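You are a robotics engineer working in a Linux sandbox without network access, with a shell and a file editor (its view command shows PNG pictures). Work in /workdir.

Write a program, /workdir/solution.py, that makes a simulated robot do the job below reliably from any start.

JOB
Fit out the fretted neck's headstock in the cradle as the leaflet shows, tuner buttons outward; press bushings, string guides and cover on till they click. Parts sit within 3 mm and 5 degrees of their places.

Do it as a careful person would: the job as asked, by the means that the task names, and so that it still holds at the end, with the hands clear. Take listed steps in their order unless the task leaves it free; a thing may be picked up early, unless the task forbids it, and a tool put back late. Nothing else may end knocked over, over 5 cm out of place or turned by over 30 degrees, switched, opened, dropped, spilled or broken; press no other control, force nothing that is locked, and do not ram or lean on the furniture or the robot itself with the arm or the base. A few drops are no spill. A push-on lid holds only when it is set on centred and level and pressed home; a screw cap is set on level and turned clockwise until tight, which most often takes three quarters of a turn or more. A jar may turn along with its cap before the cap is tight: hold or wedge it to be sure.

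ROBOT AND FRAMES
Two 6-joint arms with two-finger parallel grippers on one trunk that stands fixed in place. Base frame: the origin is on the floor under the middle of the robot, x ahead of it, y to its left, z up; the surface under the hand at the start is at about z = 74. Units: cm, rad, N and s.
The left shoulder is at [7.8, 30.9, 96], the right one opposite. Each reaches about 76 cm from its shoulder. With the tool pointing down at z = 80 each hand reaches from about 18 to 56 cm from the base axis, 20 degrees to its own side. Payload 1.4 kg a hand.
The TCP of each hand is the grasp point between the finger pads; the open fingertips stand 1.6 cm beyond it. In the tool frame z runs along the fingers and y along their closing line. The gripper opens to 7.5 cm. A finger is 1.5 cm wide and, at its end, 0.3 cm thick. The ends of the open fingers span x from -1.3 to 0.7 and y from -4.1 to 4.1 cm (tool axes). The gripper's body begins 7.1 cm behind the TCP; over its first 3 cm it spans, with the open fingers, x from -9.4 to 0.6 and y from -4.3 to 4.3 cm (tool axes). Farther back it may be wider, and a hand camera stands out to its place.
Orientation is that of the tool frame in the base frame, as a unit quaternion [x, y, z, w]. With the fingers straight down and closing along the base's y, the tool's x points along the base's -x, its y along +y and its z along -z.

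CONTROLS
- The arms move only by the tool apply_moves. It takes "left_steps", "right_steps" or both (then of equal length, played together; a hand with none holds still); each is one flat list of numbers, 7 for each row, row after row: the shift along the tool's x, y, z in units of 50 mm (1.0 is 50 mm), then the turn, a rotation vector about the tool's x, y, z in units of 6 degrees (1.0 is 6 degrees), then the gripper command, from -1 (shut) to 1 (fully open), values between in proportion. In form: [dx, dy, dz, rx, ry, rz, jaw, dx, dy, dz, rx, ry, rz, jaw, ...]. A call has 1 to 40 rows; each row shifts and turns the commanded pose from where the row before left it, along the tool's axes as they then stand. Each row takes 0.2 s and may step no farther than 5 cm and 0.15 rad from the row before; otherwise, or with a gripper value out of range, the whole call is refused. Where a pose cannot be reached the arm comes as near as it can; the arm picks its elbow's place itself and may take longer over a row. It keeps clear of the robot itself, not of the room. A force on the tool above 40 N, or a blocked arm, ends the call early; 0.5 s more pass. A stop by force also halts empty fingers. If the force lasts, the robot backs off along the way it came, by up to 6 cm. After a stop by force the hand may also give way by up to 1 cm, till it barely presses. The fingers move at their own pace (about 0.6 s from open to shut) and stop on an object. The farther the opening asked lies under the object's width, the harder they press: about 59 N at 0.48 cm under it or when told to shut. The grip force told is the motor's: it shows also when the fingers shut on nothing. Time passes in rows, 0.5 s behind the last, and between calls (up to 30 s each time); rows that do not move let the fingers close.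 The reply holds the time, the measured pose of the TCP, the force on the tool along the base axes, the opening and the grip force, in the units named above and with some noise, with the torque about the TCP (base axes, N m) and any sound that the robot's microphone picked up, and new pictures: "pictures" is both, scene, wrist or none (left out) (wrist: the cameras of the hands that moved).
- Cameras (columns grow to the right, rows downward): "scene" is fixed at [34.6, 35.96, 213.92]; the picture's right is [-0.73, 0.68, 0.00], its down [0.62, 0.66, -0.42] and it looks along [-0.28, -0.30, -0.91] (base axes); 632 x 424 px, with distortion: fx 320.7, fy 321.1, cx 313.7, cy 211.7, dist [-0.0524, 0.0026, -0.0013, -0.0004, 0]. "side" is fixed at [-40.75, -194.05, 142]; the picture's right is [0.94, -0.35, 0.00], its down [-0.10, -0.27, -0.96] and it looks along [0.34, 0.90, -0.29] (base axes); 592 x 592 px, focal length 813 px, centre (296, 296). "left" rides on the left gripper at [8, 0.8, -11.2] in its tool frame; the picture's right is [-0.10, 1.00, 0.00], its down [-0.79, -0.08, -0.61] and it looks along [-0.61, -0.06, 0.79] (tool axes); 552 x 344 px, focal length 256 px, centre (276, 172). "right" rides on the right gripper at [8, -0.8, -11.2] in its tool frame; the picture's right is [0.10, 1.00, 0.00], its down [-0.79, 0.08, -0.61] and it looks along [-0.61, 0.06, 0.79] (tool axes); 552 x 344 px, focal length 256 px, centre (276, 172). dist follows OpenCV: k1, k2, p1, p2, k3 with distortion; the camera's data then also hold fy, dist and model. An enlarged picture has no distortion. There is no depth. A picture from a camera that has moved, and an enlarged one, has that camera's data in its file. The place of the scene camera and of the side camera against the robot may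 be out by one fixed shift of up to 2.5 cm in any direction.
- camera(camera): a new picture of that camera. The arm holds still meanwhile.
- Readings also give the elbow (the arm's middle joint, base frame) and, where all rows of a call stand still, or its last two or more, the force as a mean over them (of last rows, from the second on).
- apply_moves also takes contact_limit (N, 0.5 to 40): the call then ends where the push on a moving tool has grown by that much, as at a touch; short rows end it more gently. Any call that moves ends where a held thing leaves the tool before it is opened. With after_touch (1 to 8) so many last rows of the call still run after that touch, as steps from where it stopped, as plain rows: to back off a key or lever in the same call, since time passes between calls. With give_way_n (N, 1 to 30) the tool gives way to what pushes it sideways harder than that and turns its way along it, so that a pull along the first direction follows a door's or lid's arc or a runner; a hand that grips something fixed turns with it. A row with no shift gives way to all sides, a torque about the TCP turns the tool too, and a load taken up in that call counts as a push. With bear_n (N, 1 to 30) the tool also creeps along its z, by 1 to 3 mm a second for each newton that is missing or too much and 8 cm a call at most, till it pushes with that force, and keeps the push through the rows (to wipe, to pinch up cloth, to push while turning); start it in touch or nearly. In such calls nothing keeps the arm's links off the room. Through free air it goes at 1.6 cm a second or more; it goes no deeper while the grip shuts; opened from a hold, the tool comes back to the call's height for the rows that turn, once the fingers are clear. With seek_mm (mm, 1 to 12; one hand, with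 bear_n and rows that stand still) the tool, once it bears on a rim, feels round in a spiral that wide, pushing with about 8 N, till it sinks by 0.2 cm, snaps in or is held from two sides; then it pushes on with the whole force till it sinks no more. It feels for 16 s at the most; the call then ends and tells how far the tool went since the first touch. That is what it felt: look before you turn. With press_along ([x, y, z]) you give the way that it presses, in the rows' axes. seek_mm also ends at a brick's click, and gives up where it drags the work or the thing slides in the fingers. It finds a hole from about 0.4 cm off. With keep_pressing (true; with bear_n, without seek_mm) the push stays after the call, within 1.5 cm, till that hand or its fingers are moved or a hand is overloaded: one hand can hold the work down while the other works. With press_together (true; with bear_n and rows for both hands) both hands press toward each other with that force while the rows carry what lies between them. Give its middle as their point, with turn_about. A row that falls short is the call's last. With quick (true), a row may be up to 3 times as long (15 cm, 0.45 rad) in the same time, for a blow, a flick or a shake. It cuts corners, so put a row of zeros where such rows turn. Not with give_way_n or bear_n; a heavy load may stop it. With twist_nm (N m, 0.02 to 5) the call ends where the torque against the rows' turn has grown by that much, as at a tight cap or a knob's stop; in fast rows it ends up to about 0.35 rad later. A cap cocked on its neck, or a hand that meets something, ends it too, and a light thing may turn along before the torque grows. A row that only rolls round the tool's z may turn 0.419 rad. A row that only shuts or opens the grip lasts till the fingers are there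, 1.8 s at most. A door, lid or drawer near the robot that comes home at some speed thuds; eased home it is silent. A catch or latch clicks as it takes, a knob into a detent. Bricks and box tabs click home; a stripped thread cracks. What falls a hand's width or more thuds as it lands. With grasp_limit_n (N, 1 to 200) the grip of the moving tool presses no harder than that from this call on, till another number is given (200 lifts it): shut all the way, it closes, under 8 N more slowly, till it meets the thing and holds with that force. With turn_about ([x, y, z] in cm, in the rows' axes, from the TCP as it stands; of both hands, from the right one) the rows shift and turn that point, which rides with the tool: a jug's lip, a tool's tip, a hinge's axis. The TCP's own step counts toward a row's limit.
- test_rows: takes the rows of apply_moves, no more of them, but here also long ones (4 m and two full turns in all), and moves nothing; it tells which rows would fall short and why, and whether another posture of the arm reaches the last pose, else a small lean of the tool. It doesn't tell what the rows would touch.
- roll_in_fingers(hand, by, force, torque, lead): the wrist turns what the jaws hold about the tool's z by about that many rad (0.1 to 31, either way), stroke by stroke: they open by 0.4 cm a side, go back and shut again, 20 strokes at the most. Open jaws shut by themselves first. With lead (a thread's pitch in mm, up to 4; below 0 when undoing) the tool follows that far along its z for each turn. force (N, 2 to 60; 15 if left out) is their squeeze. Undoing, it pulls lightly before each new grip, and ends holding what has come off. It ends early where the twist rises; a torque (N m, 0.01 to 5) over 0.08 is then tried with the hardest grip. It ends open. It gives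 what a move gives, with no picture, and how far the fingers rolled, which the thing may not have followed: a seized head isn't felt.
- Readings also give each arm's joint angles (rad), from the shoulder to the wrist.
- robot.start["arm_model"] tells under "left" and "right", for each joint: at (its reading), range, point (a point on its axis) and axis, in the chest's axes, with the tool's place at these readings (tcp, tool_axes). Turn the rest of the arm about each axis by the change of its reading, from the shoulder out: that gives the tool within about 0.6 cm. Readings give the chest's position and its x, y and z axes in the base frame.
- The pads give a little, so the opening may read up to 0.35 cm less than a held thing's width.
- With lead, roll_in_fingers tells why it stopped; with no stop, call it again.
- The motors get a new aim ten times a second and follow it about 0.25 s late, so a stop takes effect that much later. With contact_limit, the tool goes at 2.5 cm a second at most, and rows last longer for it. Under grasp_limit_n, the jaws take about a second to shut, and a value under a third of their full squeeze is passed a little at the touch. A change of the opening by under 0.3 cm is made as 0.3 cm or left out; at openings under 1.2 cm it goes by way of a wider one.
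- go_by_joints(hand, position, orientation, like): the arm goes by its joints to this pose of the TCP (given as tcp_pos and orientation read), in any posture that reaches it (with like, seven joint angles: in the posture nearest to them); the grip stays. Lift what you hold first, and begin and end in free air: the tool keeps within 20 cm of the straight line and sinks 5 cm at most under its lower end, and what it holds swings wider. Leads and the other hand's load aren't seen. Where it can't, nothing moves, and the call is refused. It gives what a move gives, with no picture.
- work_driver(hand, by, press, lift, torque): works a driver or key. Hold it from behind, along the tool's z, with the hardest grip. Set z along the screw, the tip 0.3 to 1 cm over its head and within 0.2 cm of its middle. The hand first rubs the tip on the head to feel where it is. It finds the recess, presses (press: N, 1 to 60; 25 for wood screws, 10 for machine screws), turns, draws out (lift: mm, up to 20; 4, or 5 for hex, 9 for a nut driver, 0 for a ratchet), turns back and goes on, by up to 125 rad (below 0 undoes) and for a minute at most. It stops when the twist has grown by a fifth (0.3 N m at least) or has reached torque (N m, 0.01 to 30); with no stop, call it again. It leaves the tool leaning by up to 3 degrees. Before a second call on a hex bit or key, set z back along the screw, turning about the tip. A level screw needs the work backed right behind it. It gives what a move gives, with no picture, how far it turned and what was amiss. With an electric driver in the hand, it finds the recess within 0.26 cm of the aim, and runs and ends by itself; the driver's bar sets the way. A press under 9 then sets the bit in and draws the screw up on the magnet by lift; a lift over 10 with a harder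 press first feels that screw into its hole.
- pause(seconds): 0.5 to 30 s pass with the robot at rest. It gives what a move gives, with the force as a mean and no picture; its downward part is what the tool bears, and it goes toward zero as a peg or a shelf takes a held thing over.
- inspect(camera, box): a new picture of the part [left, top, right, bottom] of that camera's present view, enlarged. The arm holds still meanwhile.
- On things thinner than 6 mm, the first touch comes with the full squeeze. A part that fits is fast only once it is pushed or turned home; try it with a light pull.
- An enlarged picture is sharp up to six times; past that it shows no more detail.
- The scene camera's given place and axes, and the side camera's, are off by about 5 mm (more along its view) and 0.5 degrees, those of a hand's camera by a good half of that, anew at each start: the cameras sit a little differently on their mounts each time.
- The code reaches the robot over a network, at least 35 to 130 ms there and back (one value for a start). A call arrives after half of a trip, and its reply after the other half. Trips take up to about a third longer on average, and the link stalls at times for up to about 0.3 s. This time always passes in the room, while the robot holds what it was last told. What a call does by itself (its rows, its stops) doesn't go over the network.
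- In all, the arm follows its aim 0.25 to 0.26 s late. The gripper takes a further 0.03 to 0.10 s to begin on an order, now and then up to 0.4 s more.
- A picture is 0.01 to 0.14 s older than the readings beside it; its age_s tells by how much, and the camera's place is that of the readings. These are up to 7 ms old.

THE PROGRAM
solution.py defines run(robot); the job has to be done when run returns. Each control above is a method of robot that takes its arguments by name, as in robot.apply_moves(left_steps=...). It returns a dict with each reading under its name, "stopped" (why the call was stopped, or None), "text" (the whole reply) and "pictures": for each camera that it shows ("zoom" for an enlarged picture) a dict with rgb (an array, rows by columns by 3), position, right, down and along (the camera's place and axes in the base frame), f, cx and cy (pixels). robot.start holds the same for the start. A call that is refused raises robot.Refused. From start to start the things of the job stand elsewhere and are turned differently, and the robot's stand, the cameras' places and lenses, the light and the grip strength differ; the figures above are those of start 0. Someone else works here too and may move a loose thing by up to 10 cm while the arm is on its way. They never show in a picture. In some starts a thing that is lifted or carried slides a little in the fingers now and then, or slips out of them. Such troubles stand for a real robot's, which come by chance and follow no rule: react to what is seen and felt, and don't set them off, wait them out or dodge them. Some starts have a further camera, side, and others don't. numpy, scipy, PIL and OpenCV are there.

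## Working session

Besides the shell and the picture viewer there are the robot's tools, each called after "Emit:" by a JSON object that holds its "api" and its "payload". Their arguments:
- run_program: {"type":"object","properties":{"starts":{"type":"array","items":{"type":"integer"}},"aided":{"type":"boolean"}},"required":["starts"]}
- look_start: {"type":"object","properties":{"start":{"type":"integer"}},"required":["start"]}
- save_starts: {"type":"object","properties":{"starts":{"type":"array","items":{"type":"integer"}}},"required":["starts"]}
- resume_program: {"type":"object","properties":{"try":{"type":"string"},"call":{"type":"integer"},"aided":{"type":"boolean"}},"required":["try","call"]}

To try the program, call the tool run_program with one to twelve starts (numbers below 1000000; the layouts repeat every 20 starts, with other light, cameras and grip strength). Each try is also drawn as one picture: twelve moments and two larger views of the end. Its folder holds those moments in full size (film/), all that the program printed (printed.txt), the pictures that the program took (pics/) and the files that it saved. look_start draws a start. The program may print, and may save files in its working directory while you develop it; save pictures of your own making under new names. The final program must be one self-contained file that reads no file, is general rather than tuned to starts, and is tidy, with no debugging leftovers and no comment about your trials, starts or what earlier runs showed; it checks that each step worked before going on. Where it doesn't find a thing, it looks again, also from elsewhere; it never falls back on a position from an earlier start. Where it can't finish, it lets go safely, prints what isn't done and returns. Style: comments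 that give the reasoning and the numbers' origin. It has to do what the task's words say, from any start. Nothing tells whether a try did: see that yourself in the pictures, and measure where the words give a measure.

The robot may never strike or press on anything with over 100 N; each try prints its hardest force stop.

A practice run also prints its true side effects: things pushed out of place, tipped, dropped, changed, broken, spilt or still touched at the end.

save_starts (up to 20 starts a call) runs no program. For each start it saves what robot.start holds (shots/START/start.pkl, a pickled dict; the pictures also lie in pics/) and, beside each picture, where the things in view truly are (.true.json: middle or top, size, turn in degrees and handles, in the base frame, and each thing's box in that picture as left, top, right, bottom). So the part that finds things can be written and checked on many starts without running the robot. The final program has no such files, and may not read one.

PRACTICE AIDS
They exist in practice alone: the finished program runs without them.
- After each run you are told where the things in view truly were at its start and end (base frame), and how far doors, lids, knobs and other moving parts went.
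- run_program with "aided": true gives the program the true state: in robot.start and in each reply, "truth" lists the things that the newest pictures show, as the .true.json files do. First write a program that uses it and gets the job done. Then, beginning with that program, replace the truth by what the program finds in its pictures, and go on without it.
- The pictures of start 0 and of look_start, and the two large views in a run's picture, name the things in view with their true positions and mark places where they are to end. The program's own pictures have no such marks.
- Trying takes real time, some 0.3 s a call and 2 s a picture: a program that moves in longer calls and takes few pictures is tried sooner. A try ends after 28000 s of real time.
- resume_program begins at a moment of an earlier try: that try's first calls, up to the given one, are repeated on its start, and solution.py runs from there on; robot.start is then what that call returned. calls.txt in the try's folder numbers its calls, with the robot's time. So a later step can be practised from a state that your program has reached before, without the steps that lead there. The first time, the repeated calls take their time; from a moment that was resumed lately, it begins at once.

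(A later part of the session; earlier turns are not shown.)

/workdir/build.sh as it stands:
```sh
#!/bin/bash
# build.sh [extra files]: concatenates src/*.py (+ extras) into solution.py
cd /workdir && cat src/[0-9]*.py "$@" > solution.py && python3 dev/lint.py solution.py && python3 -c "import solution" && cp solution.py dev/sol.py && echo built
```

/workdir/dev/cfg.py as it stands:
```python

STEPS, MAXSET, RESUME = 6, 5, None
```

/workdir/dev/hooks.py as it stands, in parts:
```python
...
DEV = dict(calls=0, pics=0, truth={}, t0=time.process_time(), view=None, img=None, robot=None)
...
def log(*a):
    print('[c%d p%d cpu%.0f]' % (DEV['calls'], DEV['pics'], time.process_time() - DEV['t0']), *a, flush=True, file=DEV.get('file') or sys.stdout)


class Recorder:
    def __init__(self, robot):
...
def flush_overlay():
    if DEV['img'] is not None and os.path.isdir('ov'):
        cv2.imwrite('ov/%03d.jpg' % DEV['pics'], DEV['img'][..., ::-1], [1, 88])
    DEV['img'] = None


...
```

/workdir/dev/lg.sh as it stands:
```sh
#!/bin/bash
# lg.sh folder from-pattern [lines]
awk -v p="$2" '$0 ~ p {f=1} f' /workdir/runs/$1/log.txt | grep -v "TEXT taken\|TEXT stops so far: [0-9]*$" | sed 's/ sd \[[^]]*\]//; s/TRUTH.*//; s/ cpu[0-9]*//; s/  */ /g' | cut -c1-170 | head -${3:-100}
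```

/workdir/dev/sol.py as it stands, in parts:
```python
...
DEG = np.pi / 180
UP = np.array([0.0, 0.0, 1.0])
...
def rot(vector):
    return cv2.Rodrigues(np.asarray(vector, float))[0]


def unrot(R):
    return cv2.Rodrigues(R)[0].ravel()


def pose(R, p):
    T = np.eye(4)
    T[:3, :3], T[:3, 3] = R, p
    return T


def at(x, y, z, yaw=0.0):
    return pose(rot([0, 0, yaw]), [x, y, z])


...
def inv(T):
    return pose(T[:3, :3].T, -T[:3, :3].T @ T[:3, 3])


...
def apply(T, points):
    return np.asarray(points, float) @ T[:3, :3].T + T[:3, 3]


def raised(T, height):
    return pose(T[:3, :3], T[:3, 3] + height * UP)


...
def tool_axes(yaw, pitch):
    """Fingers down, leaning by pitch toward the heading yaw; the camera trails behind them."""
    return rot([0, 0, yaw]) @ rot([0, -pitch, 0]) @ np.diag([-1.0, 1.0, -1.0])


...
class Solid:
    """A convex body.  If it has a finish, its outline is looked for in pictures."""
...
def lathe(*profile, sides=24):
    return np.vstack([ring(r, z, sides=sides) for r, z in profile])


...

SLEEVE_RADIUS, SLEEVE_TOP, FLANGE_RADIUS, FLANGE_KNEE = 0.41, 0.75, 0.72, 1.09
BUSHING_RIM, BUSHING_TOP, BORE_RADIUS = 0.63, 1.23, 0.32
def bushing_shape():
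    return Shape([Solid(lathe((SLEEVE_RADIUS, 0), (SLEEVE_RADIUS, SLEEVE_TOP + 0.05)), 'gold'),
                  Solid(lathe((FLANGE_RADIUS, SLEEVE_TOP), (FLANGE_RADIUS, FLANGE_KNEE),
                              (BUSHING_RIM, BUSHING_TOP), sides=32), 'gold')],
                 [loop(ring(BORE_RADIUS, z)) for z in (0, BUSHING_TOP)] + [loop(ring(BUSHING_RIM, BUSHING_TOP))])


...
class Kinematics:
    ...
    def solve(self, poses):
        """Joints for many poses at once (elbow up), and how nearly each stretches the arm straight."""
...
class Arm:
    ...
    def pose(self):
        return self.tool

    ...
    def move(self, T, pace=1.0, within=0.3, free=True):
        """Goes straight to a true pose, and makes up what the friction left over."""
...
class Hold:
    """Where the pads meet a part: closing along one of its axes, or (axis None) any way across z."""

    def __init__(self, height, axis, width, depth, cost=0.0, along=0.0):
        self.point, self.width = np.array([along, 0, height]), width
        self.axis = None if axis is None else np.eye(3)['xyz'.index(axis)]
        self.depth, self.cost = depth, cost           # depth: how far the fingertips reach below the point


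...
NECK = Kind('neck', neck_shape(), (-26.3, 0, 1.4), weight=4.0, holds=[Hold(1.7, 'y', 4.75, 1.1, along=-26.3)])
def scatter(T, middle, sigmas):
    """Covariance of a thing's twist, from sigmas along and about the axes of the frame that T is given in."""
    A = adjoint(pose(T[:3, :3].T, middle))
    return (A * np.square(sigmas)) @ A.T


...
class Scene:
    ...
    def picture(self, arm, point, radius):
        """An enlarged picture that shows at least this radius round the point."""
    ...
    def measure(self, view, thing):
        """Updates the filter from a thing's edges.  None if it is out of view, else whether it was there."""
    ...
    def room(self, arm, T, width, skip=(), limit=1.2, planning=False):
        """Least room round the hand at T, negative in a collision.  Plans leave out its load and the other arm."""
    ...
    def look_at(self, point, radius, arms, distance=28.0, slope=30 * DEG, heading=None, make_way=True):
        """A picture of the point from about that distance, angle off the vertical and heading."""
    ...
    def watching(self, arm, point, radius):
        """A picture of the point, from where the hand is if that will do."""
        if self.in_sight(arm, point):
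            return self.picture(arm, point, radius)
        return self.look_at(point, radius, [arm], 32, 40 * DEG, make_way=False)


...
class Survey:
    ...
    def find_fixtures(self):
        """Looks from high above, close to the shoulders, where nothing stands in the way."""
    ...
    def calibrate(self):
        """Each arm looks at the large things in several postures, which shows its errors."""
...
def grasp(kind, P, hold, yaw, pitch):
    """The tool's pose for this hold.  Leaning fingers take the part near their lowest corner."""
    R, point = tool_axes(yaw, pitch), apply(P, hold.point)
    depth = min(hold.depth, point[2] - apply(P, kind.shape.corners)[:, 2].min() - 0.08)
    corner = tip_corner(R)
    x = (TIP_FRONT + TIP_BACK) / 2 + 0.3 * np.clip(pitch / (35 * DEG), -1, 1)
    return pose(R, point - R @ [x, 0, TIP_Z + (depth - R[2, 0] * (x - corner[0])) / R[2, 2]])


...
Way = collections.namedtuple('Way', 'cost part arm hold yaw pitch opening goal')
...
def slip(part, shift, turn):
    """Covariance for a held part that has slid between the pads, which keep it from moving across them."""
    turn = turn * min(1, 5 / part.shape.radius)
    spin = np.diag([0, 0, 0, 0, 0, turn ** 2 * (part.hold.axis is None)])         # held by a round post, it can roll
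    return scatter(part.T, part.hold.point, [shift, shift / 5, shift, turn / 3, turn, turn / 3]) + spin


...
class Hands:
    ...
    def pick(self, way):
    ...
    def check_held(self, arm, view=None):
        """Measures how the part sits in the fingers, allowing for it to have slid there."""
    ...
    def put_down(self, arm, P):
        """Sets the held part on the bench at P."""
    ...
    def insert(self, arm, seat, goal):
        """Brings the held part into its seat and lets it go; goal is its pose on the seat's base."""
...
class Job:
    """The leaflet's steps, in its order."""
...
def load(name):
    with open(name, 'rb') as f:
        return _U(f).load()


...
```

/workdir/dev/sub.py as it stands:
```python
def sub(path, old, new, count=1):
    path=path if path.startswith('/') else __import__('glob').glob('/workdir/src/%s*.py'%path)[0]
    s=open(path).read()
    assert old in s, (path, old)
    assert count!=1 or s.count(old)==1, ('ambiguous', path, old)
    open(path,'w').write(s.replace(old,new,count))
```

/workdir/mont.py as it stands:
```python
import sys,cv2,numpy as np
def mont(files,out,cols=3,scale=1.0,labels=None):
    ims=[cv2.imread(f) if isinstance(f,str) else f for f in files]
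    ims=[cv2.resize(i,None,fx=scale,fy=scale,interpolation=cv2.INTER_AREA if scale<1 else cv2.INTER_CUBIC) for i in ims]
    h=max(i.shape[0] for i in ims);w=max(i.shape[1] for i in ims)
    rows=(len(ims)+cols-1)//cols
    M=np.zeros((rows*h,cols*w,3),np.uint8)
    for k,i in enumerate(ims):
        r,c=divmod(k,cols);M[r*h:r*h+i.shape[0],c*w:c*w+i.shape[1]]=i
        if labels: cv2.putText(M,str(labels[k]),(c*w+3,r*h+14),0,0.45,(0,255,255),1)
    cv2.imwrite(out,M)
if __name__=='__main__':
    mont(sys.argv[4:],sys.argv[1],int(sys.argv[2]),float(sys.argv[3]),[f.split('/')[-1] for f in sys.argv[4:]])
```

```bash
cd /workdir && cat > /tmp/n4.py <<'E'
import sys; sys.path.insert(0,'/workdir/dev')
from data import *
np.set_printoptions(precision=3, suppress=True, linewidth=200)
J=load(sorted(glob.glob('runs/019_start1/ck/*.pkl'))[-1]); S=J.scene; Pl=J.planner
print(S.cradle.T[:3,3], S.neck.T[:3,3])
arm=S.arms[1]
print(arm.kin.links, abs(arm.kin.links), arm.kin.shoulder, arm.kin.wrist, arm.foot, arm.errors[arm.ZERO]/DEG)
seat=[s for s in J.seats if s.kind is NECK][0]
for cy in (-8.2,1.8,11.8):
  S.cradle.T=at(57.8,cy,74,np.pi/2)
  for h in (3.3,0):
    P=raised(seat.pose,h)
    print('cy',cy,'h',h)
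    for yaw in (-90,90):
      for pitch in (-45,-35,-25,-10,0,10,25,35,45):
        row=[]
        for roll in (0,4,8,12):
            G=grasp(NECK,P,NECK.holds[0],yaw*DEG,pitch*DEG)
            c=apply(P,NECK.holds[0].point)
            G=pose(rot([0,-roll*DEG,0]),c)@at(*-c)@G
            q,st=arm.kin.solve((inv(arm.stand)@G)[None])
            row.append('%.3f/%5.2f'%(st[0],S.room(arm,G,4.75,[S.neck],planning=True)))
        if h or cy==1.8: print(yaw,pitch,*row,q[0])
E
python3 /tmp/n4.py
```

```text
[58.154  7.891 73.978] [44.793  0.04  74.002]
[ 0.004+26.397j 24.491 +6.007j  0.003 -7.4j  ] [26.397 25.217  7.4  ] (2.00023788216245+96j) [ -4.4     0.006 -16.637] [  6.   -30.    91.91] [ 0.992 -0.459 -0.083 -3.248 -0.059 -0.039]
cy -8.2 h 3.3
-90 -45 1.083/ 1.20 1.064/ 1.20 1.045/ 0.89 1.026/ 0.54 [-0.371  1.531  0.241  1.542  0.776  1.042]
-90 -35 1.059/ 0.29 1.036/-0.08 1.013/-0.44 0.990/-0.29 [-0.345  1.338  0.527  1.319  0.928  1.147]
-90 -25 1.040/-0.80 1.013/-1.17 0.986/-0.86 0.959/ 0.10 [-0.31   1.152  0.813  1.12   1.091  1.229]
-90 -10 1.015/-2.13 0.985/-1.75 0.954/-0.60 0.923/ 0.56 [-0.24   0.991  1.03   0.958  1.349  1.331]
-90 0 1.003/-2.81 0.971/-1.73 0.938/-0.50 0.906/ 0.74 [-0.185  0.926  1.117  0.893  1.53   1.391]
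-90 10 0.994/-2.99 0.961/-1.73 0.927/-0.45 0.894/ 0.84 [-0.126  0.884  1.171  0.857  1.716  1.448]
-90 25 0.988/-3.03 0.955/-1.78 0.922/-0.52 0.888/ 0.76 [-0.033  0.874  1.197  0.847  1.998  1.537]
-90 35 0.989/-3.03 0.957/-1.86 0.925/-0.66 0.892/ 0.54 [0.027 0.901 1.178 0.872 2.185 1.604]
-90 45 0.995/-3.00 0.965/-1.95 0.935/-0.87 0.905/ 0.22 [0.082 0.959 1.122 0.935 2.368 1.687]
90 -45 1.015/ 1.20 0.994/ 1.20 0.973/ 1.20 0.952/ 1.20 [ 0.205  1.22   0.864  1.058  2.375 -1.278]
90 -35 1.001/ 0.60 0.977/ 1.20 0.952/ 1.20 0.927/ 1.20 [ 0.174  1.095  1.011  0.951  2.205 -1.358]
90 -25 0.993/-0.41 0.965/-0.39 0.937/-0.38 0.908/-0.06 [ 0.134  1.003  1.104  0.889  2.029 -1.423]
90 -10 0.987/-3.01 0.956/-1.88 0.924/-0.72 0.892/ 0.46 [ 0.058  0.913  1.179  0.851  1.755 -1.512]
90 0 0.988/-3.02 0.955/-1.81 0.922/-0.58 0.889/ 0.66 [-0.001  0.885  1.192  0.855  1.568 -1.57 ]
90 10 0.993/-3.01 0.960/-1.76 0.926/-0.49 0.893/ 0.79 [-0.062  0.88   1.177  0.886  1.381 -1.632]
90 25 1.009/-2.50 0.976/-1.73 0.944/-0.50 0.911/ 0.75 [-0.155  0.928  1.093  0.984  1.105 -1.739]
90 35 1.024/-1.65 0.994/-1.72 0.963/-0.57 0.931/ 0.59 [-0.211  1.001  0.987  1.096  0.929 -1.828]
90 45 1.045/-0.47 1.017/-0.84 0.989/-0.66 0.960/ 0.38 [-0.263  1.123  0.806  1.272  0.763 -1.945]
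cy -8.2 h 0
cy 1.8 h 3.3
-90 -45 1.009/-1.25 0.988/-1.60 0.967/-1.68 0.945/-1.07 [-0.187  1.201  0.904  1.017  0.762  1.306]
-90 -35 0.997/-2.94 0.972/-2.16 0.947/-1.35 0.922/-0.53 [-0.155  1.083  1.037  0.923  0.934  1.383]
-90 -25 0.989/-2.99 0.961/-2.03 0.933/-1.06 0.905/-0.07 [-0.115  0.995  1.12   0.871  1.111  1.446]
-90 -10 0.986/-3.03 0.954/-1.89 0.923/-0.73 0.891/ 0.45 [-0.039  0.91   1.184  0.845  1.386  1.533]
-90 0 0.988/-3.03 0.956/-1.82 0.923/-0.59 0.889/ 0.65 [0.02  0.886 1.19  0.856 1.573 1.591]
-90 10 0.995/-3.02 0.962/-1.77 0.928/-0.51 0.895/ 0.77 [0.081 0.885 1.167 0.895 1.759 1.653]
-90 25 1.013/-2.30 0.981/-1.74 0.948/-0.51 0.915/ 0.74 [0.173 0.939 1.07  1.006 2.034 1.761]
-90 35 1.030/-1.37 1.000/-1.72 0.969/-0.57 0.938/ 0.59 [0.229 1.019 0.951 1.128 2.208 1.853]
-90 45 1.052/-0.13 1.024/-0.48 0.996/-0.65 0.968/ 0.38 [0.28  1.153 0.746 1.321 2.372 1.972]
90 -45 1.091/ 1.20 1.073/ 1.20 1.054/ 1.20 1.035/ 1.20 [ 0.387  1.53   0.241  1.557  2.358 -1.018]
90 -35 1.067/ 0.60 1.044/ 1.20 1.021/ 1.20 0.998/ 1.20 [ 0.361  1.415  0.367  1.413  2.208 -1.125]
90 -25 1.046/-0.16 1.020/ 0.28 0.993/ 0.63 0.966/ 0.66 [ 0.327  1.177  0.76   1.156  2.047 -1.208]
90 -10 1.020/-1.89 0.989/-1.73 0.959/-0.58 0.928/ 0.58 [ 0.258  1.004  1.004  0.975  1.79  -1.311]
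90 0 1.006/-2.63 0.974/-1.71 0.942/-0.48 0.909/ 0.76 [ 0.203  0.934  1.101  0.901  1.611 -1.37 ]
90 10 0.996/-2.97 0.963/-1.71 0.929/-0.43 0.896/ 0.86 [ 0.144  0.888  1.163  0.858  1.426 -1.427]
90 25 0.987/-3.01 0.954/-1.77 0.921/-0.50 0.887/ 0.78 [ 0.051  0.872  1.201  0.836  1.143 -1.514]
90 35 0.987/-3.02 0.955/-1.84 0.922/-0.64 0.890/ 0.57 [-0.008  0.895  1.189  0.852  0.956 -1.579]
90 45 0.991/-3.00 0.961/-1.94 0.931/-0.85 0.900/ 0.24 [-0.063  0.948  1.143  0.903  0.772 -1.658]
cy 1.8 h 0
-90 -45 1.008/ 0.61 0.987/ 0.29 0.966/-0.08 0.945/-0.44 [-0.187  1.266  0.909  0.947  0.762  1.306]
-90 -35 0.993/-0.95 0.968/-1.29 0.943/-1.35 0.918/-0.53 [-0.155  1.142  1.058  0.843  0.934  1.383]
-90 -25 0.982/-2.99 0.954/-2.03 0.926/-1.06 0.898/-0.07 [-0.115  1.049  1.153  0.784  1.111  1.446]
-90 -10 0.976/-3.03 0.944/-1.89 0.912/-0.73 0.880/ 0.45 [-0.039  0.96   1.229  0.75   1.386  1.534]
-90 0 0.977/-3.03 0.944/-1.82 0.911/-0.59 0.878/ 0.65 [0.02  0.933 1.241 0.759 1.573 1.591]
-90 10 0.983/-3.02 0.950/-1.77 0.916/-0.51 0.882/ 0.77 [0.081 0.929 1.222 0.796 1.759 1.653]
-90 25 1.002/-2.87 0.969/-1.74 0.936/-0.51 0.903/ 0.74 [0.173 0.98  1.129 0.907 2.034 1.762]
-90 35 1.020/-1.87 0.989/-1.72 0.958/-0.57 0.927/ 0.59 [0.229 1.057 1.011 1.029 2.208 1.853]
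-90 45 1.044/-0.51 1.016/-0.89 0.988/-0.65 0.959/ 0.38 [0.28  1.186 0.812 1.221 2.372 1.972]
90 -45 1.091/ 0.68 1.072/ 0.29 1.053/-0.08 1.035/-0.44 [ 0.387  1.592  0.241  1.496  2.358 -1.018]
90 -35 1.063/ 1.20 1.040/ 1.20 1.017/ 1.20 0.994/ 1.14 [ 0.361  1.435  0.457  1.303  2.208 -1.125]
90 -25 1.039/-0.06 1.013/ 0.40 0.986/ 0.64 0.960/ 0.67 [ 0.327  1.218  0.81   1.064  2.047 -1.208]
90 -10 1.010/-2.37 0.979/-1.73 0.949/-0.58 0.918/ 0.58 [ 0.258  1.047  1.057  0.879  1.791 -1.311]
90 0 0.995/-2.93 0.962/-1.71 0.930/-0.48 0.897/ 0.76 [ 0.204  0.977  1.155  0.804  1.611 -1.37 ]
90 10 0.984/-2.97 0.950/-1.71 0.917/-0.43 0.883/ 0.86 [ 0.144  0.932  1.218  0.759  1.426 -1.427]
90 25 0.976/-3.01 0.942/-1.77 0.908/-0.50 0.875/ 0.78 [ 0.052  0.918  1.253  0.737  1.143 -1.514]
90 35 0.976/-3.02 0.944/-1.84 0.911/-0.64 0.878/ 0.57 [-0.008  0.943  1.238  0.756  0.956 -1.578]
90 45 0.982/-3.00 0.952/-1.94 0.921/-0.85 0.891/ 0.24 [-0.063  0.999  1.185  0.81   0.772 -1.658]
cy 11.8 h 3.3
-90 -45 0.966/-2.32 0.944/-2.39 0.922/-1.72 0.900/-1.03 [0.011 1.085 1.144 0.691 0.785 1.588]
-90 -35 0.968/-3.02 0.942/-2.19 0.917/-1.34 0.891/-0.47 [0.045 1.011 1.183 0.706 0.968 1.626]
-90 -25 0.974/-3.01 0.946/-2.02 0.917/-1.01 0.889/ 0.01 [0.088 0.96  1.192 0.74  1.152 1.666]
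-90 -10 0.993/-2.97 0.961/-1.81 0.930/-0.64 0.898/ 0.55 [0.166 0.929 1.15  0.827 1.431 1.736]
-90 0 1.010/-2.43 0.978/-1.71 0.946/-0.47 0.913/ 0.77 [0.223 0.945 1.08  0.912 1.614 1.79 ]
-90 10 1.032/-1.30 1.000/-1.61 0.967/-0.35 0.935/ 0.92 [0.281 0.991 0.966 1.031 1.794 1.854]
-90 25 1.071/ 0.45 1.041/ 0.49 1.011/ 0.25 0.980/ 0.97 [0.365 1.16  0.644 1.308 2.049 1.976]
-90 35 1.102/ 0.45 1.074/ 0.98 1.046/ 1.20 1.017/ 1.20 [0.414 1.382 0.241 1.612 2.204 2.083]
-90 45 1.136/ 0.47 1.111/ 0.99 1.086/ 1.20 1.062/ 1.20 [0.458 1.418 0.241 1.737 2.343 2.221]
90 -45 1.191/ 1.20 1.175/ 1.20 1.159/ 1.20 1.143/ 1.20 [ 0.546  1.538  0.241  1.697  2.317 -0.805]
90 -35 1.159/ 0.60 1.139/ 1.20 1.118/ 1.20 1.098/ 1.20 [ 0.525  1.487  0.241  1.586  2.189 -0.923]
90 -25 1.129/ 0.60 1.105/ 1.20 1.081/ 1.20 1.056/ 1.20 [ 0.497  1.442  0.241  1.498  2.048 -1.016]
90 -10 1.086/ 0.60 1.057/ 1.20 1.028/ 1.03 1.000/ 0.88 [ 0.439  1.365  0.29   1.37   1.815 -1.126]
90 0 1.058/ 0.09 1.028/-0.13 0.997/-0.21 0.967/ 1.04 [ 0.392  1.112  0.759  1.075  1.648 -1.186]
90 10 1.034/-1.12 1.002/-1.37 0.970/-0.17 0.938/ 1.13 [ 0.339  1.003  0.949  0.933  1.473 -1.237]
90 25 1.002/-2.73 0.970/-1.56 0.937/-0.26 0.904/ 1.06 [ 0.253  0.917  1.123  0.785  1.198 -1.303]
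90 35 0.985/-2.89 0.953/-1.66 0.921/-0.41 0.889/ 0.85 [ 0.196  0.899  1.192  0.714  1.011 -1.342]
90 45 0.971/-2.93 0.941/-1.79 0.910/-0.64 0.880/ 0.53 [ 0.141  0.908  1.232  0.659  0.822 -1.38 ]
cy 11.8 h 0
```

```bash
cd /workdir && dev/lg.sh 019_start5 "PLAN neck" 45; ls runs/019_start5/pics | sed -n '195,215p'
```

```text
[c472 p170] PLAN neck [ 25.1 -33.2 75.4] right cost 1.1 hold 0 yaw -270 pitch -25 open 5.8 seat [0. 0. 3.]
[c473 p170] grip right 5.75 -> 5.70
[c480 p172] confirm [ 25.1 -33.17 75.42] in tool [-2.13 -0.48 5.1 ] 
[c481 p172] move right [ 25.1 -33.04 78.47] lean25 miss [-0.09 0.08 -0. ] in 1
[c483 p174] confirm [ 25.1 -33.17 75.42] in tool [-1. -0.3 2.81] 
[c484 p174] move right [ 25.1 -33.04 76.24] lean25 miss [-0. 0.14 0.03] in 1
[c486 p176] confirm [ 25.07 -33.18 75.42] in tool [-0.07 -0.16 0.86] 
[c494 p176] creep [ 0. 6.6 0. -8.1 14.8 -3.1] got [ 1.7 11.3 -1.7 -6.7 14.5 -2.2] tcp [ 0.14 -0.13 -0.046] in 8 left [ 0. -1.2 0. 1.3 2.7 -0. ]
[c496 p178] confirm [ 25.06 -33.19 75.42] in tool [-0.13 -0.1 0.73] 
[c498 p178] creep [ 0. -2.5 0. -0.2 7.1 -0.8] got [-0.8 -2.4 0.2 0.6 3.6 -2.3] tcp [ 0.064 -0.041 0.076] in 2 left [ 0. -0.4 0. -0.6 2.7 -0.4]
[c500 p180] confirm [ 25.07 -33.19 75.42] in tool [-0.13 -0.09 0.79] 
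[c501 p180] grip right 0.00 -> 4.75
[c502 p180] move right [ 25.06 -33. 77.71] lean26 miss [ 0.41 0.19 -0.14] in 1
[c503 p181] held [-0.05 -0. 0.48] tilt 0.8
[c503 p181] INSERT neck [0. 0. 3.]
[c508 p181] move right [ 42.15 -24.69 83.2 ] lean26 miss [-0.14 0.15 -0.1 ] in 1
[c508 p181] watch from [16.6 11.7 99.4] worker eye [ 43.2 -27.3 97. ] [ 42.01 -24.53 83.1 ] lean25
[c510 p183] observe 2 xy [-0.202 0.005] h 2.879 tilt 2.1 turn 0.1 
[c513 p183] move right [ 42.15 -24.7 82.35] lean23 miss [-0.07 0.08 -0.1 ] in 3
[c515 p185] observe 2 xy [-0.131 0.061] h 2.973 tilt 0.1 turn 0.2 
[c523 p185] creep [ 0. 0. 0. -6.9 1.9 4. ] got [ 5.3 0.2 -0.8 -2.7 1. 13.1] tcp [-0.006 0.203 -0.003] in 8 left [ 0. 0. 0. -1.6 6.6 -2.2]
[c525 p187] observe 2 xy [0.106 0.136] h 3.044 tilt 0.5 turn 0.3 
[c527 p187] push 2.0 0 [ 0. 15.2 0. -0. 0. -0. ] got [ 0.9 16.2 -1.7 1. -0.6 1.4] tcp [-0.176 -0.036 -0.511] in 2
[c529 p189] observe 2 xy [-0.074 0.053] h 2.398 tilt 0.4 turn 0.3 
[c531 p189] push 4.0 0.0 [ -3.9 18.1 12.2 -40.2 -1.1 -10.5] got [ -4.5 15.8 6.6 -38.6 -5. -13.6] tcp [ 0.374 0.043 -0.906] in 2
[c533 p191] observe 2 xy [0.1 0.216] h 1.717 tilt 0.3 turn 0.2 
[c535 p191] push 4.0 0.0 [ -2.9 14.9 12.9 -21.8 1.2 0.5] got [ -0.1 9.2 15.1 -29.3 1.5 -0.5] tcp [-0.025 -0.057 -0.694] in 2
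[c537 p193] observe 2 xy [0.089 0.145] h 1.137 tilt 0.7 turn 0.2 
[c540 p193] push 4.0 0.0 [-1. 20.5 0.6 -8.5 1.9 2.2] got [ -1.3 13.5 0. -10.2 0.1 1. ] tcp [ 0.007 -0.059 -0.507] in 3
[c542 p195] observe 2 xy [0.127 0.081] h 0.579 tilt 0.5 turn 0.1 
[c547 p195] push 4.0 0.0 [ 0.3 14.2 3.2 -8.1 0.8 2.7] got [2.9 1.1 1. 0.4 3.5 1.3] tcp [-0.048 0.027 -0.019] in 5
[c549 p197] observe 2 xy [0.073 0.056] h 0.602 tilt 0.6 turn 0.2 
[c554 p197] push 4.0 0.008 [ 0.8 17.2 -2.2 -3.3 1.2 4.3] got [ 2.7 11.5 -12.6 9.4 16.2 10.8] tcp [ 0.114 -0.071 0.012] in 5
[c556 p199] observe 2 xy [ 0.259 -0.005] h 0.519 tilt 0.7 turn 0.0 
[c562 p199] push 4.0 0.016 [ 1.3 15. 0.9 -3.4 -3.7 0.1] got [11.7 16.2 -1.6 5. 23.1 8.4] tcp [-0.204 0.021 -0.266] in 6
[c564 p201] observe 2 xy [-0.106 -0.104] h 0.041 tilt 0.6 turn 0.3 
[c564 p201] let go
[c565 p201] grip right 5.63 -> 5.64
[c566 p201] move right [ 42.15 -25.02 82.99] lean27 miss [-0.25 -0.11 -0.26] in 1
[c568 p203] observe 2 xy [-0.116 -0.086] h 0.039 tilt 0.6 turn 0.3 
[c568 p203] CHECK neck done
[c568 p203] CHECKPOINT 568 time None
[c568 p203] PLAN bushing [29.3 7.5 74.8] left cost 0.0 hold 0 yaw 315 pitch 0 open 2.5 seat [3.8 2.4 0.6]
[c569 p203] grip left 2.50 -> 2.47
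[c572 p204] confirm [29.34 7.47 74.82] in tool [ 0.38 -0.39 5.05] 
285_zoom.json
285_zoom.png
286_zoom.json
286_zoom.png
289_zoom.json
289_zoom.png
290_zoom.json
290_zoom.png
294_zoom.json
294_zoom.png
295_zoom.json
295_zoom.png
299_zoom.json
299_zoom.png
300_zoom.json
300_zoom.png
307_zoom.json
307_zoom.png
310_zoom.json
310_zoom.png
312_zoom.json
```

```bash
cd /workdir && python3 mont.py v/a.png 2 0.8 runs/019_start5/ov/171.jpg runs/019_start5/ov/180.jpg runs/019_start5/ov/181.jpg runs/019_start5/ov/182.jpg && ls runs/019_start5/ runs/019_start5/film
```

```text
runs/019_start5/:
calls.txt
ck
film
film.png
log.txt
ov
pics
printed.txt
replies.pkl
snap
solution.py

runs/019_start5/film:
00_0s.png
01_35s.png
02_79s.png
03_116s.png
04_169s.png
05_240s.png
06_303s.png
07_429s.png
08_600s.png
09_744s.png
10_870s.png
11_989s.png
```

View /workdir/v/a.png

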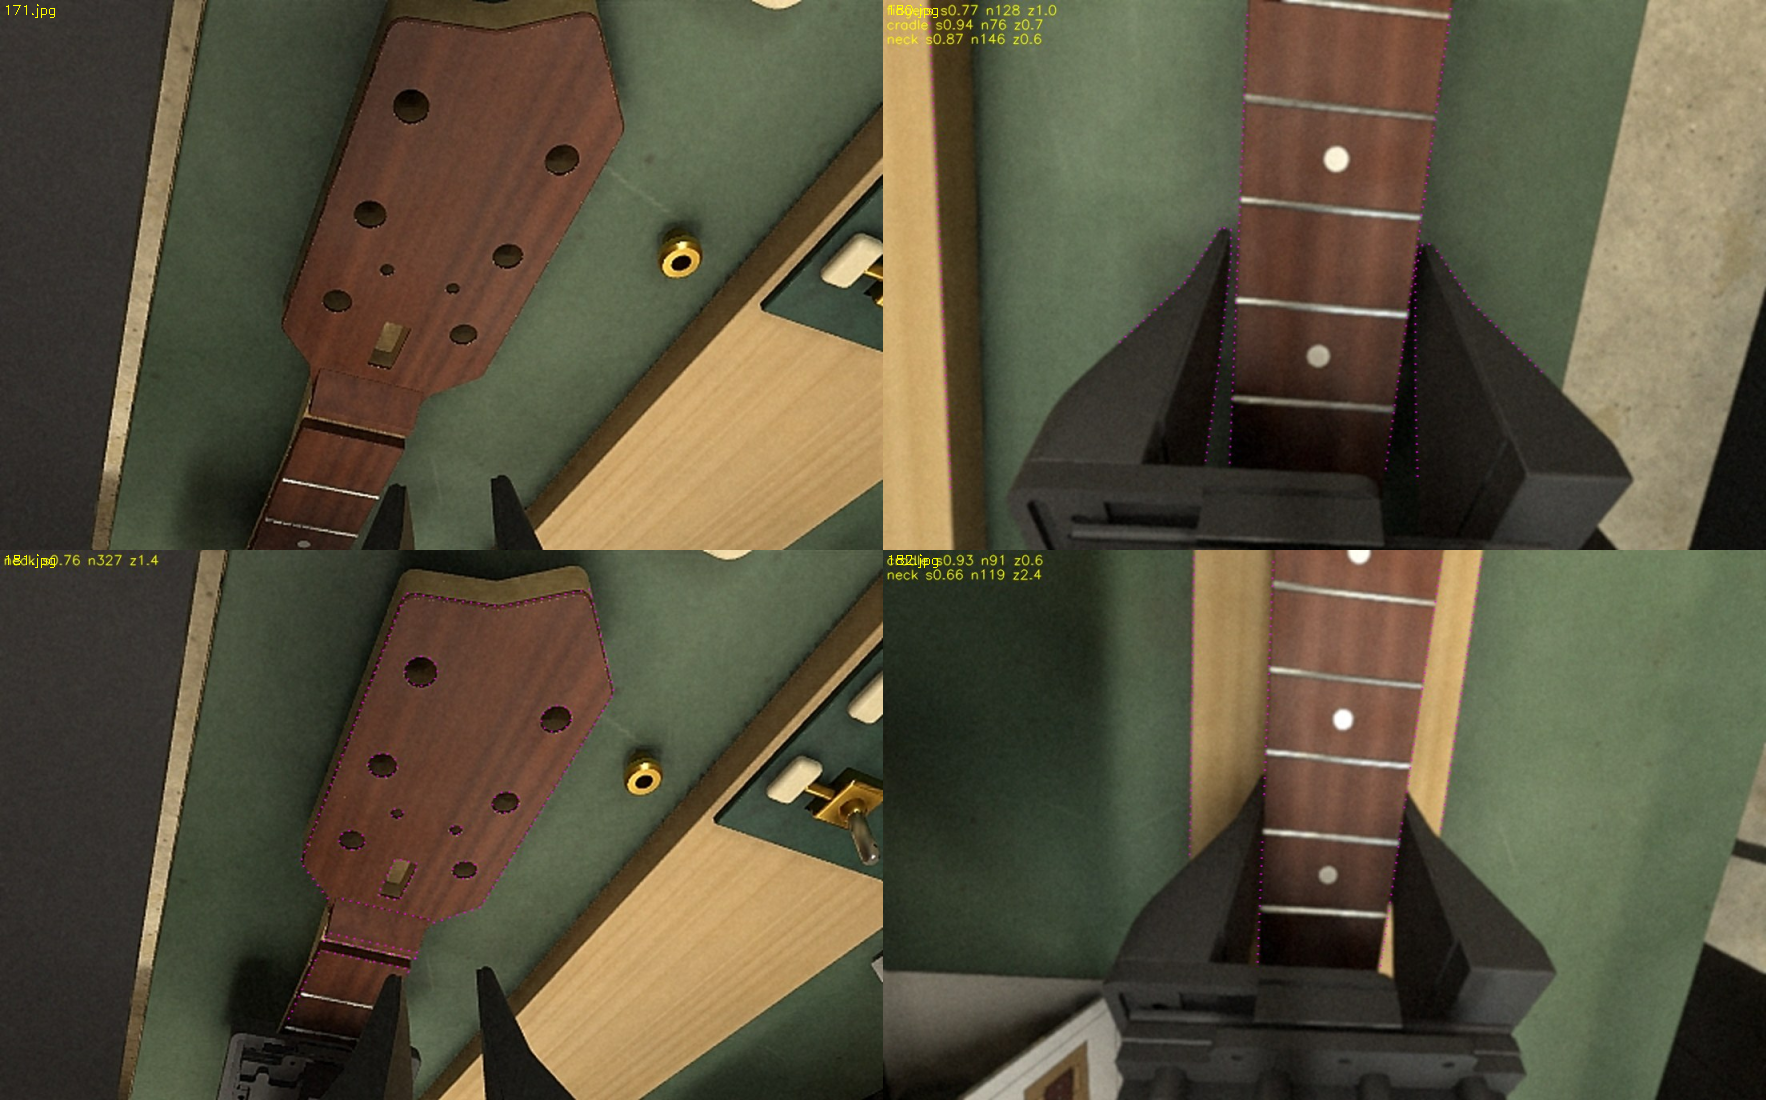

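```bash
cd /workdir/dev && cat > /tmp/e1.py <<'E'
from sub import sub
sub('5','''    def __init__(self, height, axis, width, depth, cost=0.0, along=0.0):
        self.point, self.width = np.array([along, 0, height]), width
        self.axis = None if axis is None else np.eye(3)['xyz'.index(axis)]
        self.depth, self.cost = depth, cost           # depth: how far the fingertips reach below the point
''','''    def __init__(self, height, axis, width, depth, cost=0.0, along=0.0, roll=0.0):
        self.point, self.width = np.array([along, 0, height]), width
        self.axis = None if axis is None else rot([roll, 0, 0])[:, 'xyz'.index(axis)]
        self.depth, self.cost = depth, cost           # depth: how far the fingertips reach below the point
        self.roll = roll                              # the pads are turned by this about the part's x axis
''')
sub('8','''    R, point = tool_axes(yaw, pitch), apply(P, hold.point)
''','''    R, point = rot(hold.roll * P[:3, 0]) @ tool_axes(yaw, pitch), apply(P, hold.point)
''')
sub('9a','''    turn = turn * min(1, 5 / part.shape.radius)
    spin = np.diag([0, 0, 0, 0, 0, turn ** 2 * (part.hold.axis is None)])         # held by a round post, it can roll
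    return scatter(part.T, part.hold.point, [shift, shift / 5, shift, turn / 3, turn, turn / 3]) + spin
''','''    hold = part.hold
    spin = scatter(np.eye(4), hold.point, [0, 0, 0, turn * (hold.roll != 0), 0, turn * (hold.axis is None)])   # no flats stop these
    turn = turn * min(1, 5 / part.shape.radius)
    return scatter(part.T, hold.point, [shift, shift / 5, shift, turn / 3, turn, turn / 3]) + spin
''')
sub('2','''SLEEVE_RADIUS, SLEEVE_TOP, FLANGE_RADIUS, FLANGE_KNEE = 0.41, 0.75, 0.72, 1.09''','''SLEEVE_RADIUS, SLEEVE_TOP, FLANGE_RADIUS, FLANGE_KNEE = 0.46, 0.75, 0.72, 1.09''')
sub('2','''Solid(lathe((SLEEVE_RADIUS, 0), (SLEEVE_RADIUS, SLEEVE_TOP + 0.05)), 'gold')''','''Solid(lathe((SLEEVE_RADIUS - 0.05, 0), (SLEEVE_RADIUS, 0.07), (SLEEVE_RADIUS, SLEEVE_TOP + 0.05)), 'gold')''')
E
PYTHONPATH=. python3 /tmp/e1.py; cat > t_roll.py <<'E'


def run(robot):
    import traceback
    robot = Recorder(robot)
    try:
        job = Job(robot)
        S, H = job.scene, job.hands
        job.survey.find_fixtures()
        job.survey.calibrate()
        arm, neck = S.arms[1], S.neck
        for roll in (13, 18, 9):
            hold = Hold(1.65, 'y', 4.9, 0.62 - 0.01 * (roll - 13), along=-26.3, roll=-roll * DEG)
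            NECK.holds[:] = [hold]
            P0 = neck.pose.copy()
            log('ROLL', roll)
            H.pick(Way(0, neck, arm, hold, 90 * DEG, 0.0, 5.9, None))

            def say(what):
                H.check_held(arm)
                H.check_held(arm, S.picture(arm, neck.place, 12))
                log(what, 'world', (unrot(P0[:3, :3].T @ neck.pose[:3, :3]) / DEG).round(2), 'in tool', (unrot(T0[:3, :3].T @ neck.T[:3, :3]) / DEG).round(2), apply(neck.T, hold.point).round(2), 'w', arm.width)
            T0 = neck.T.copy()
            say('lifted')
            arm.move(raised(arm.tool, 4), pace=0.3)
            say('high')
            S.look_at(apply(neck.pose, [-14, 0, 1]), 6, [S.arms[0]], 28, 72 * DEG, -40 * DEG, make_way=False)
            S.picture(S.arms[0], apply(neck.pose, [-24, 0, 1]), 5)
            for i in range(2):
                robot.pause(seconds=25)
                say('paused')
            H.put_down(arm, P0)
            S.measure(S.watching(S.arms[0], apply(neck.pose, UP), 10), neck)
    except Exception:
        print(traceback.format_exc()[-1500:])
    flush_overlay()
    print(DEV['calls'], DEV['pics'])
E
cd .. && echo -e "\nSTEPS, MAXSET, RESUME = 0, 5, None" > dev/cfg.py && ./build.sh dev/cfg.py dev/hooks.py dev/hooks2.py dev/t_roll.py
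```

```text
built
```

Emit:
{"api": "run_program", "payload": {"starts": [1,19], "aided": true}}

```text
start 1: the program ran to its end; ended at 421 s after 229 calls; force stops 0; side effects: none; picture: runs/020_start1/film.png
truly, at the start (base frame, cm): fretted neck middle [44.5, -25.0, 75.3], turned -89.0 degrees; machine head middle [39.0, 12.1, 75.9], turned -12.0 degrees; machine head middle [56.6, 35.7, 75.9], turned 48.0 degrees; machine head middle [36.0, -2.6, 75.9], turned -26.0 degrees; machine head middle [65.0, 35.6, 75.9], turned 130.0 degrees; machine head middle [43.5, 24.7, 75.9], turned 116.0 degrees; machine head middle [45.7, 31.4, 75.9], turned 167.0 degrees; slotted bone nut middle [61.3, 23.8, 76.0], turned -144.0 degrees; tuner bushing middle [37.4, 27.5, 74.6], turned -29.0 degrees; tuner bushing middle [40.8, 17.4, 74.6], turned -146.0 degrees; tuner bushing middle [46.4, 37.1, 74.6], turned -39.0 degrees; tuner bushing middle [57.6, 22.4, 76.0], turned -169.0 degrees; tuner bushing middle [34.9, 15.4, 74.6], turned -48.0 degrees; tuner bushing middle [44.5, 16.8, 74.6], turned -145.0 degrees; string guide middle [38.4, 21.2, 74.6], turned 159.0 degrees; string guide middle [35.8, 3.8, 74.6], turned -150.0 degrees
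truly, at the end (base frame, cm): fretted neck middle [44.5, -24.8, 75.3], turned -90.0 degrees; machine head middle [39.0, 12.1, 75.9], turned -12.0 degrees; machine head middle [56.6, 35.7, 75.9], turned 48.0 degrees; machine head middle [36.0, -2.6, 75.9], turned -26.0 degrees; machine head middle [65.0, 35.6, 75.9], turned 130.0 degrees; machine head middle [43.5, 24.7, 75.9], turned 116.0 degrees; machine head middle [45.7, 31.4, 75.9], turned 167.0 degrees; slotted bone nut middle [61.3, 23.8, 76.0], turned -144.0 degrees; tuner bushing middle [40.8, 17.4, 74.6], turned -146.0 degrees; tuner bushing middle [57.6, 22.4, 76.0], turned -169.0 degrees; tuner bushing middle [34.9, 15.4, 74.6], turned -48.0 degrees; tuner bushing middle [44.5, 16.8, 74.6], turned -145.0 degrees; string guide middle [38.4, 21.2, 74.6], turned 159.0 degrees; string guide middle [35.8, 3.8, 74.6], turned -150.0 degrees; truss rod cover middle [45.7, 11.7, 74.6], turned 125.0 degrees; neck cradle middle [57.8, -18.0, 76.2], turned -90.0 degrees
229 80

start 19: the program ran to its end; ended at 425 s after 232 calls; force stops 0; side effects: none; picture: runs/020_start19/film.png
truly, at the start (base frame, cm): fretted neck middle [43.6, -36.4, 75.3], turned -91.0 degrees; machine head middle [38.2, 17.5, 75.9], turned -157.0 degrees; machine head middle [64.5, 33.2, 75.9], turned -113.0 degrees; machine head middle [41.3, 28.6, 75.9], turned 111.0 degrees; machine head middle [50.9, 31.3, 75.9], turned 94.0 degrees; machine head middle [35.3, 2.1, 75.9], turned 49.0 degrees; machine head middle [57.5, 29.9, 75.9], turned -9.0 degrees; slotted bone nut middle [64.7, 22.8, 76.0], turned 0.0 degrees; tuner bushing middle [46.5, 9.8, 74.6], turned 47.0 degrees; tuner bushing middle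 [35.7, 29.5, 74.6], turned 156.0 degrees; tuner bushing middle [47.0, 20.6, 74.6], turned 132.0 degrees; tuner bushing middle [39.6, 23.3, 74.6], turned -37.0 degrees; string guide middle [34.0, -3.4, 74.6], turned -100.0 degrees; string guide middle [41.0, 8.2, 74.6], turned -174.0 degrees; truss rod cover middle [63.7, 28.5, 74.6], turned -31.0 degrees; neck cradle middle [57.8, -23.0, 76.2], turned -90.0 degrees
truly, at the end (base frame, cm): fretted neck middle [44.0, -36.6, 75.3], turned -91.0 degrees; machine head middle [38.2, 17.5, 75.9], turned -157.0 degrees; machine head middle [64.5, 33.2, 75.9], turned -113.0 degrees; machine head middle [41.3, 28.6, 75.9], turned 111.0 degrees; machine head middle [50.9, 31.3, 75.9], turned 94.0 degrees; machine head middle [35.3, 2.1, 75.9], turned 49.0 degrees; machine head middle [57.5, 29.9, 75.9], turned -9.0 degrees; slotted bone nut middle [64.7, 22.8, 76.0], turned 0.0 degrees; tuner bushing middle [65.8, 17.2, 76.0], turned 110.0 degrees; tuner bushing middle [46.5, 9.8, 74.6], turned 47.0 degrees; tuner bushing middle [47.0, 20.6, 74.6], turned 132.0 degrees; tuner bushing middle [39.6, 23.3, 74.6], turned -37.0 degrees; tuner bushing middle [59.2, 17.7, 76.0], turned 141.0 degrees; string guide middle [34.0, -3.4, 74.6], turned -100.0 degrees; string guide middle [41.0, 8.2, 74.6], turned -174.0 degrees; truss rod cover middle [63.7, 28.5, 74.6], turned -31.0 degrees
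232 80
```

```bash
cd /workdir; for s in 1 19; do grep -h "ROLL\|lifted\|high\|paused\|grip right 0\|SETB" runs/020_start$s/log.txt | sed 's/ cpu[0-9]*//; s/  */ /g'; done; python3 mont.py v/a.png 2 0.8 runs/020_start1/ov/0{35,36,37,38}.jpg
```

```text
[c55 p17] ROLL 13
[c79 p25] grip right 0.00 -> 4.80
[c83 p28] lifted world [1.25 0.15 0.09] in tool [ 0.07 -0.04 -0.04] [0.14 0.05 0.97] w 4.8
[c89 p30] high world [ 2.19 -0.08 0.11] in tool [ 0.14 -0.01 -0.04] [0.12 0.05 0.99] w 4.8
[c98 p34] paused world [ 2.19 -0.13 0.32] in tool [ 0.14 -0.04 -0.02] [0.12 0.06 0.99] w 4.8
[c101 p36] paused world [ 2.15 -0.22 0.33] in tool [ 0.15 -0.08 -0.01] [0.12 0.06 1. ] w 4.8
[c118 p38] ROLL 18
[c138 p46] grip right 0.00 -> 4.79
[c142 p49] lifted world [1.07 0.16 0.13] in tool [ 0.04 0.06 -0.1 ] [0.22 0.06 0.97] w 4.79
[c146 p51] high world [ 1.49 -0.34 0.26] in tool [ 0.08 0.07 -0.1 ] [0.21 0.07 0.97] w 4.79
[c155 p55] paused world [ 1.74 -0.34 0.37] in tool [ 0.28 0.07 -0.07] [0.2 0.07 0.97] w 4.79
[c158 p57] paused world [ 1.75 -0.39 0.33] in tool [ 0.32 0.05 -0.07] [0.21 0.08 0.97] w 4.79
[c177 p59] ROLL 9
[c194 p67] grip right 0.00 -> 4.79
[c198 p70] lifted world [1.11 0.14 0.05] in tool [ 0.02 0.01 -0.06] [0.12 0.03 0.89] w 4.79
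[c202 p72] high world [ 1.05 -0.41 0.14] in tool [ 0.08 0.01 -0.08] [0.1 0.04 0.89] w 4.79
[c211 p76] paused world [ 1.11 -0.33 0.15] in tool [ 0.11 0.04 -0.07] [0.1 0.04 0.9 ] w 4.79
[c214 p78] paused world [ 1.02 -0.33 0.14] in tool [ 0.03 0. -0.07] [0.1 0.04 0.91] w 4.79
[c55 p17] ROLL 13
[c78 p25] grip right 0.00 -> 4.79
[c82 p28] lifted world [ 1.9 0.12 -0.47] in tool [ 0.03 0.04 -0.01] [0.06 0.05 0.94] w 4.79
[c88 p30] high world [ 1.63 -0.47 -0.23] in tool [-0.43 -0.06 0.05] [0.04 0.05 0.94] w 4.79
[c97 p34] paused world [ 1.55 -0.56 -0.26] in tool [-0.51 -0.11 0.08] [0.04 0.06 0.95] w 4.79
[c100 p36] paused world [ 1.52 -0.64 -0.29] in tool [-0.51 -0.15 0.09] [0.03 0.06 0.95] w 4.79
[c118 p38] ROLL 18
[c138 p46] grip right 0.00 -> 4.78
[c142 p49] lifted world [ 1.21 -0.18 -0.15] in tool [ 0.04 -0.01 -0.04] [0.06 0.06 0.96] w 4.78
[c148 p51] high world [ 1.02 -0.85 0.18] in tool [-0.36 -0.13 0.03] [0.05 0.07 0.97] w 4.78
[c157 p55] paused world [ 1.72 -0.9 -0.02] in tool [ 0.14 -0.08 0.02] [0.06 0.07 0.96] w 4.78
[c160 p57] paused world [ 1.39 -1.03 0.02] in tool [-0.16 -0.15 0.06] [0.05 0.08 0.96] w 4.78
[c175 p59] ROLL 9
[c200 p67] grip right 0.00 -> 4.78
[c204 p70] lifted world [ 1.02 0.03 -0.16] in tool [-0.01 0. 0.02] [0.1 0.03 0.96] w 4.78
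[c210 p72] high world [ 1.3 -0.56 -0.13] in tool [-0.04 -0. 0.05] [0.09 0.03 0.97] w 4.78
[c219 p76] paused world [ 1.32 -0.6 -0.32] in tool [ 0.08 -0.01 0.06] [0.09 0.04 0.97] w 4.78
[c222 p78] paused world [ 1.25 -0.62 -0.29] in tool [ 0.09 -0.01 0.09] [0.07 0.04 0.98] w 4.78
```

View /workdir/v/a.png

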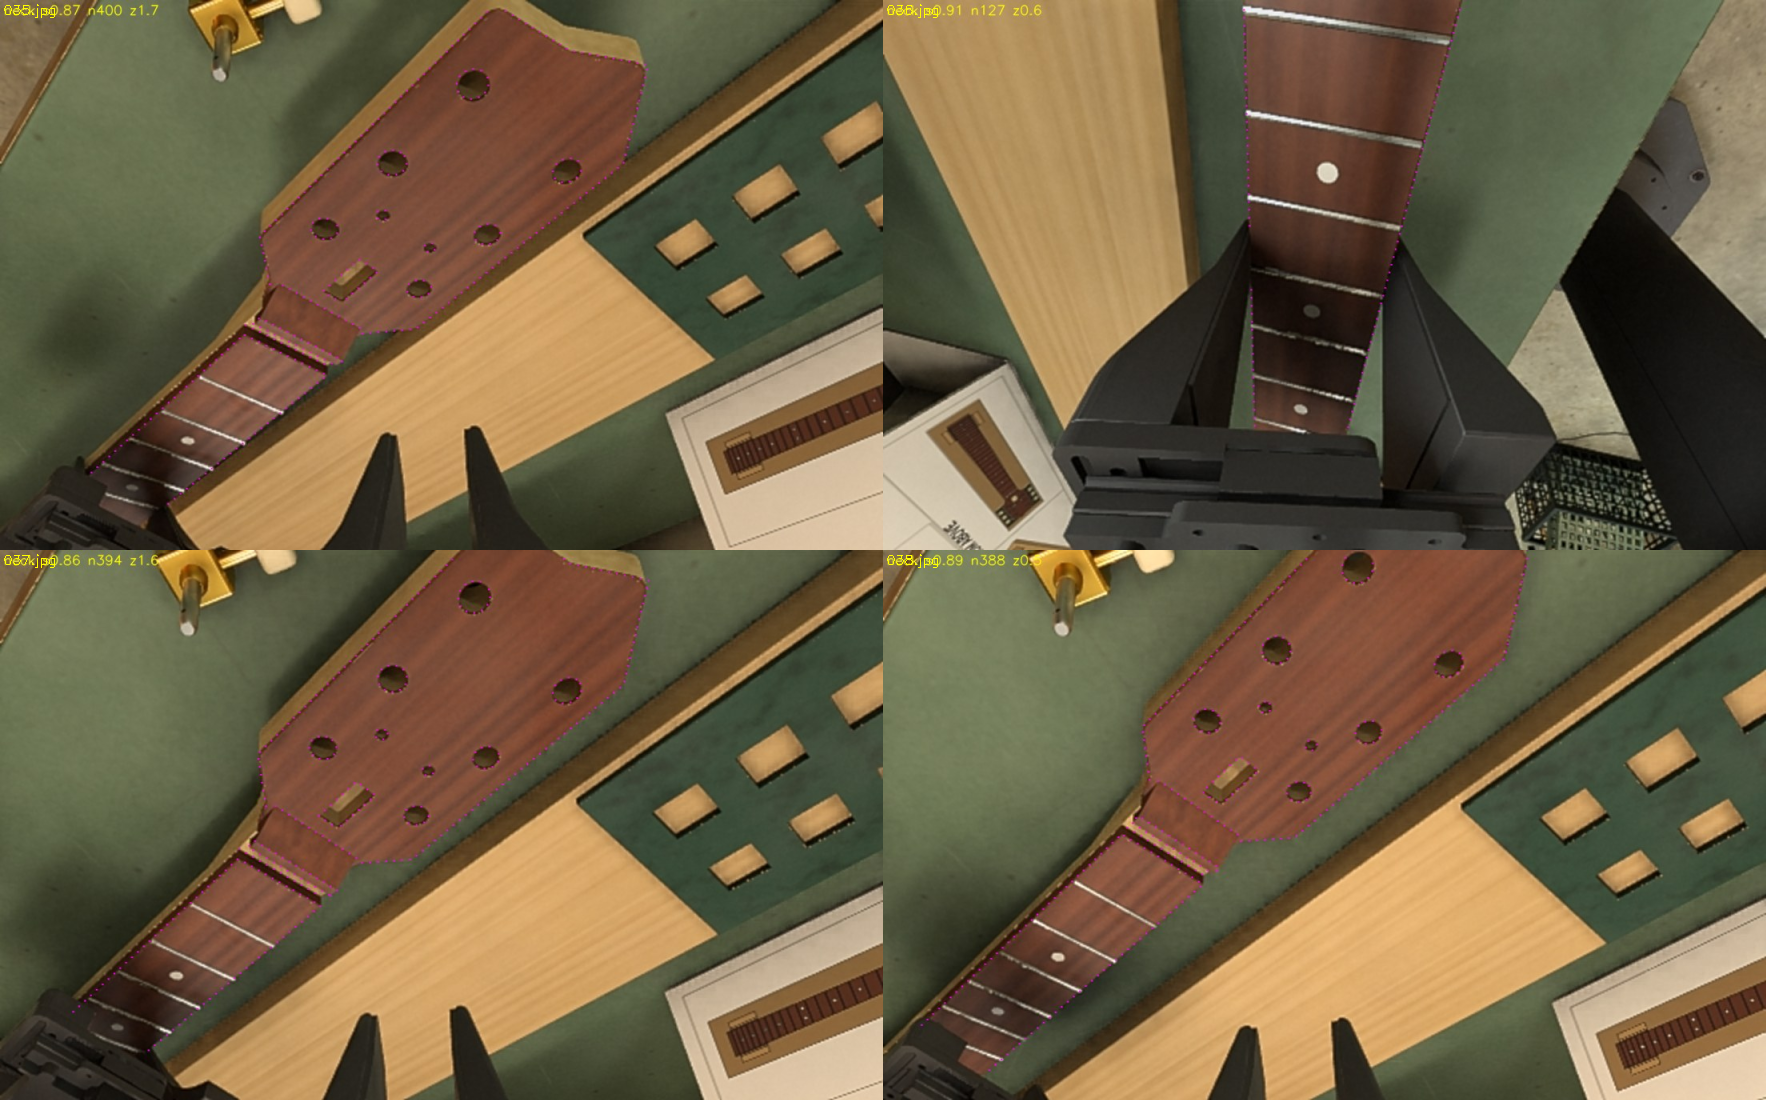

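```bash
cd /workdir; python3 mont.py v/b.png 2 0.8 runs/020_start1/ov/0{31,32,52,53}.jpg
```

```text
(no output)
```

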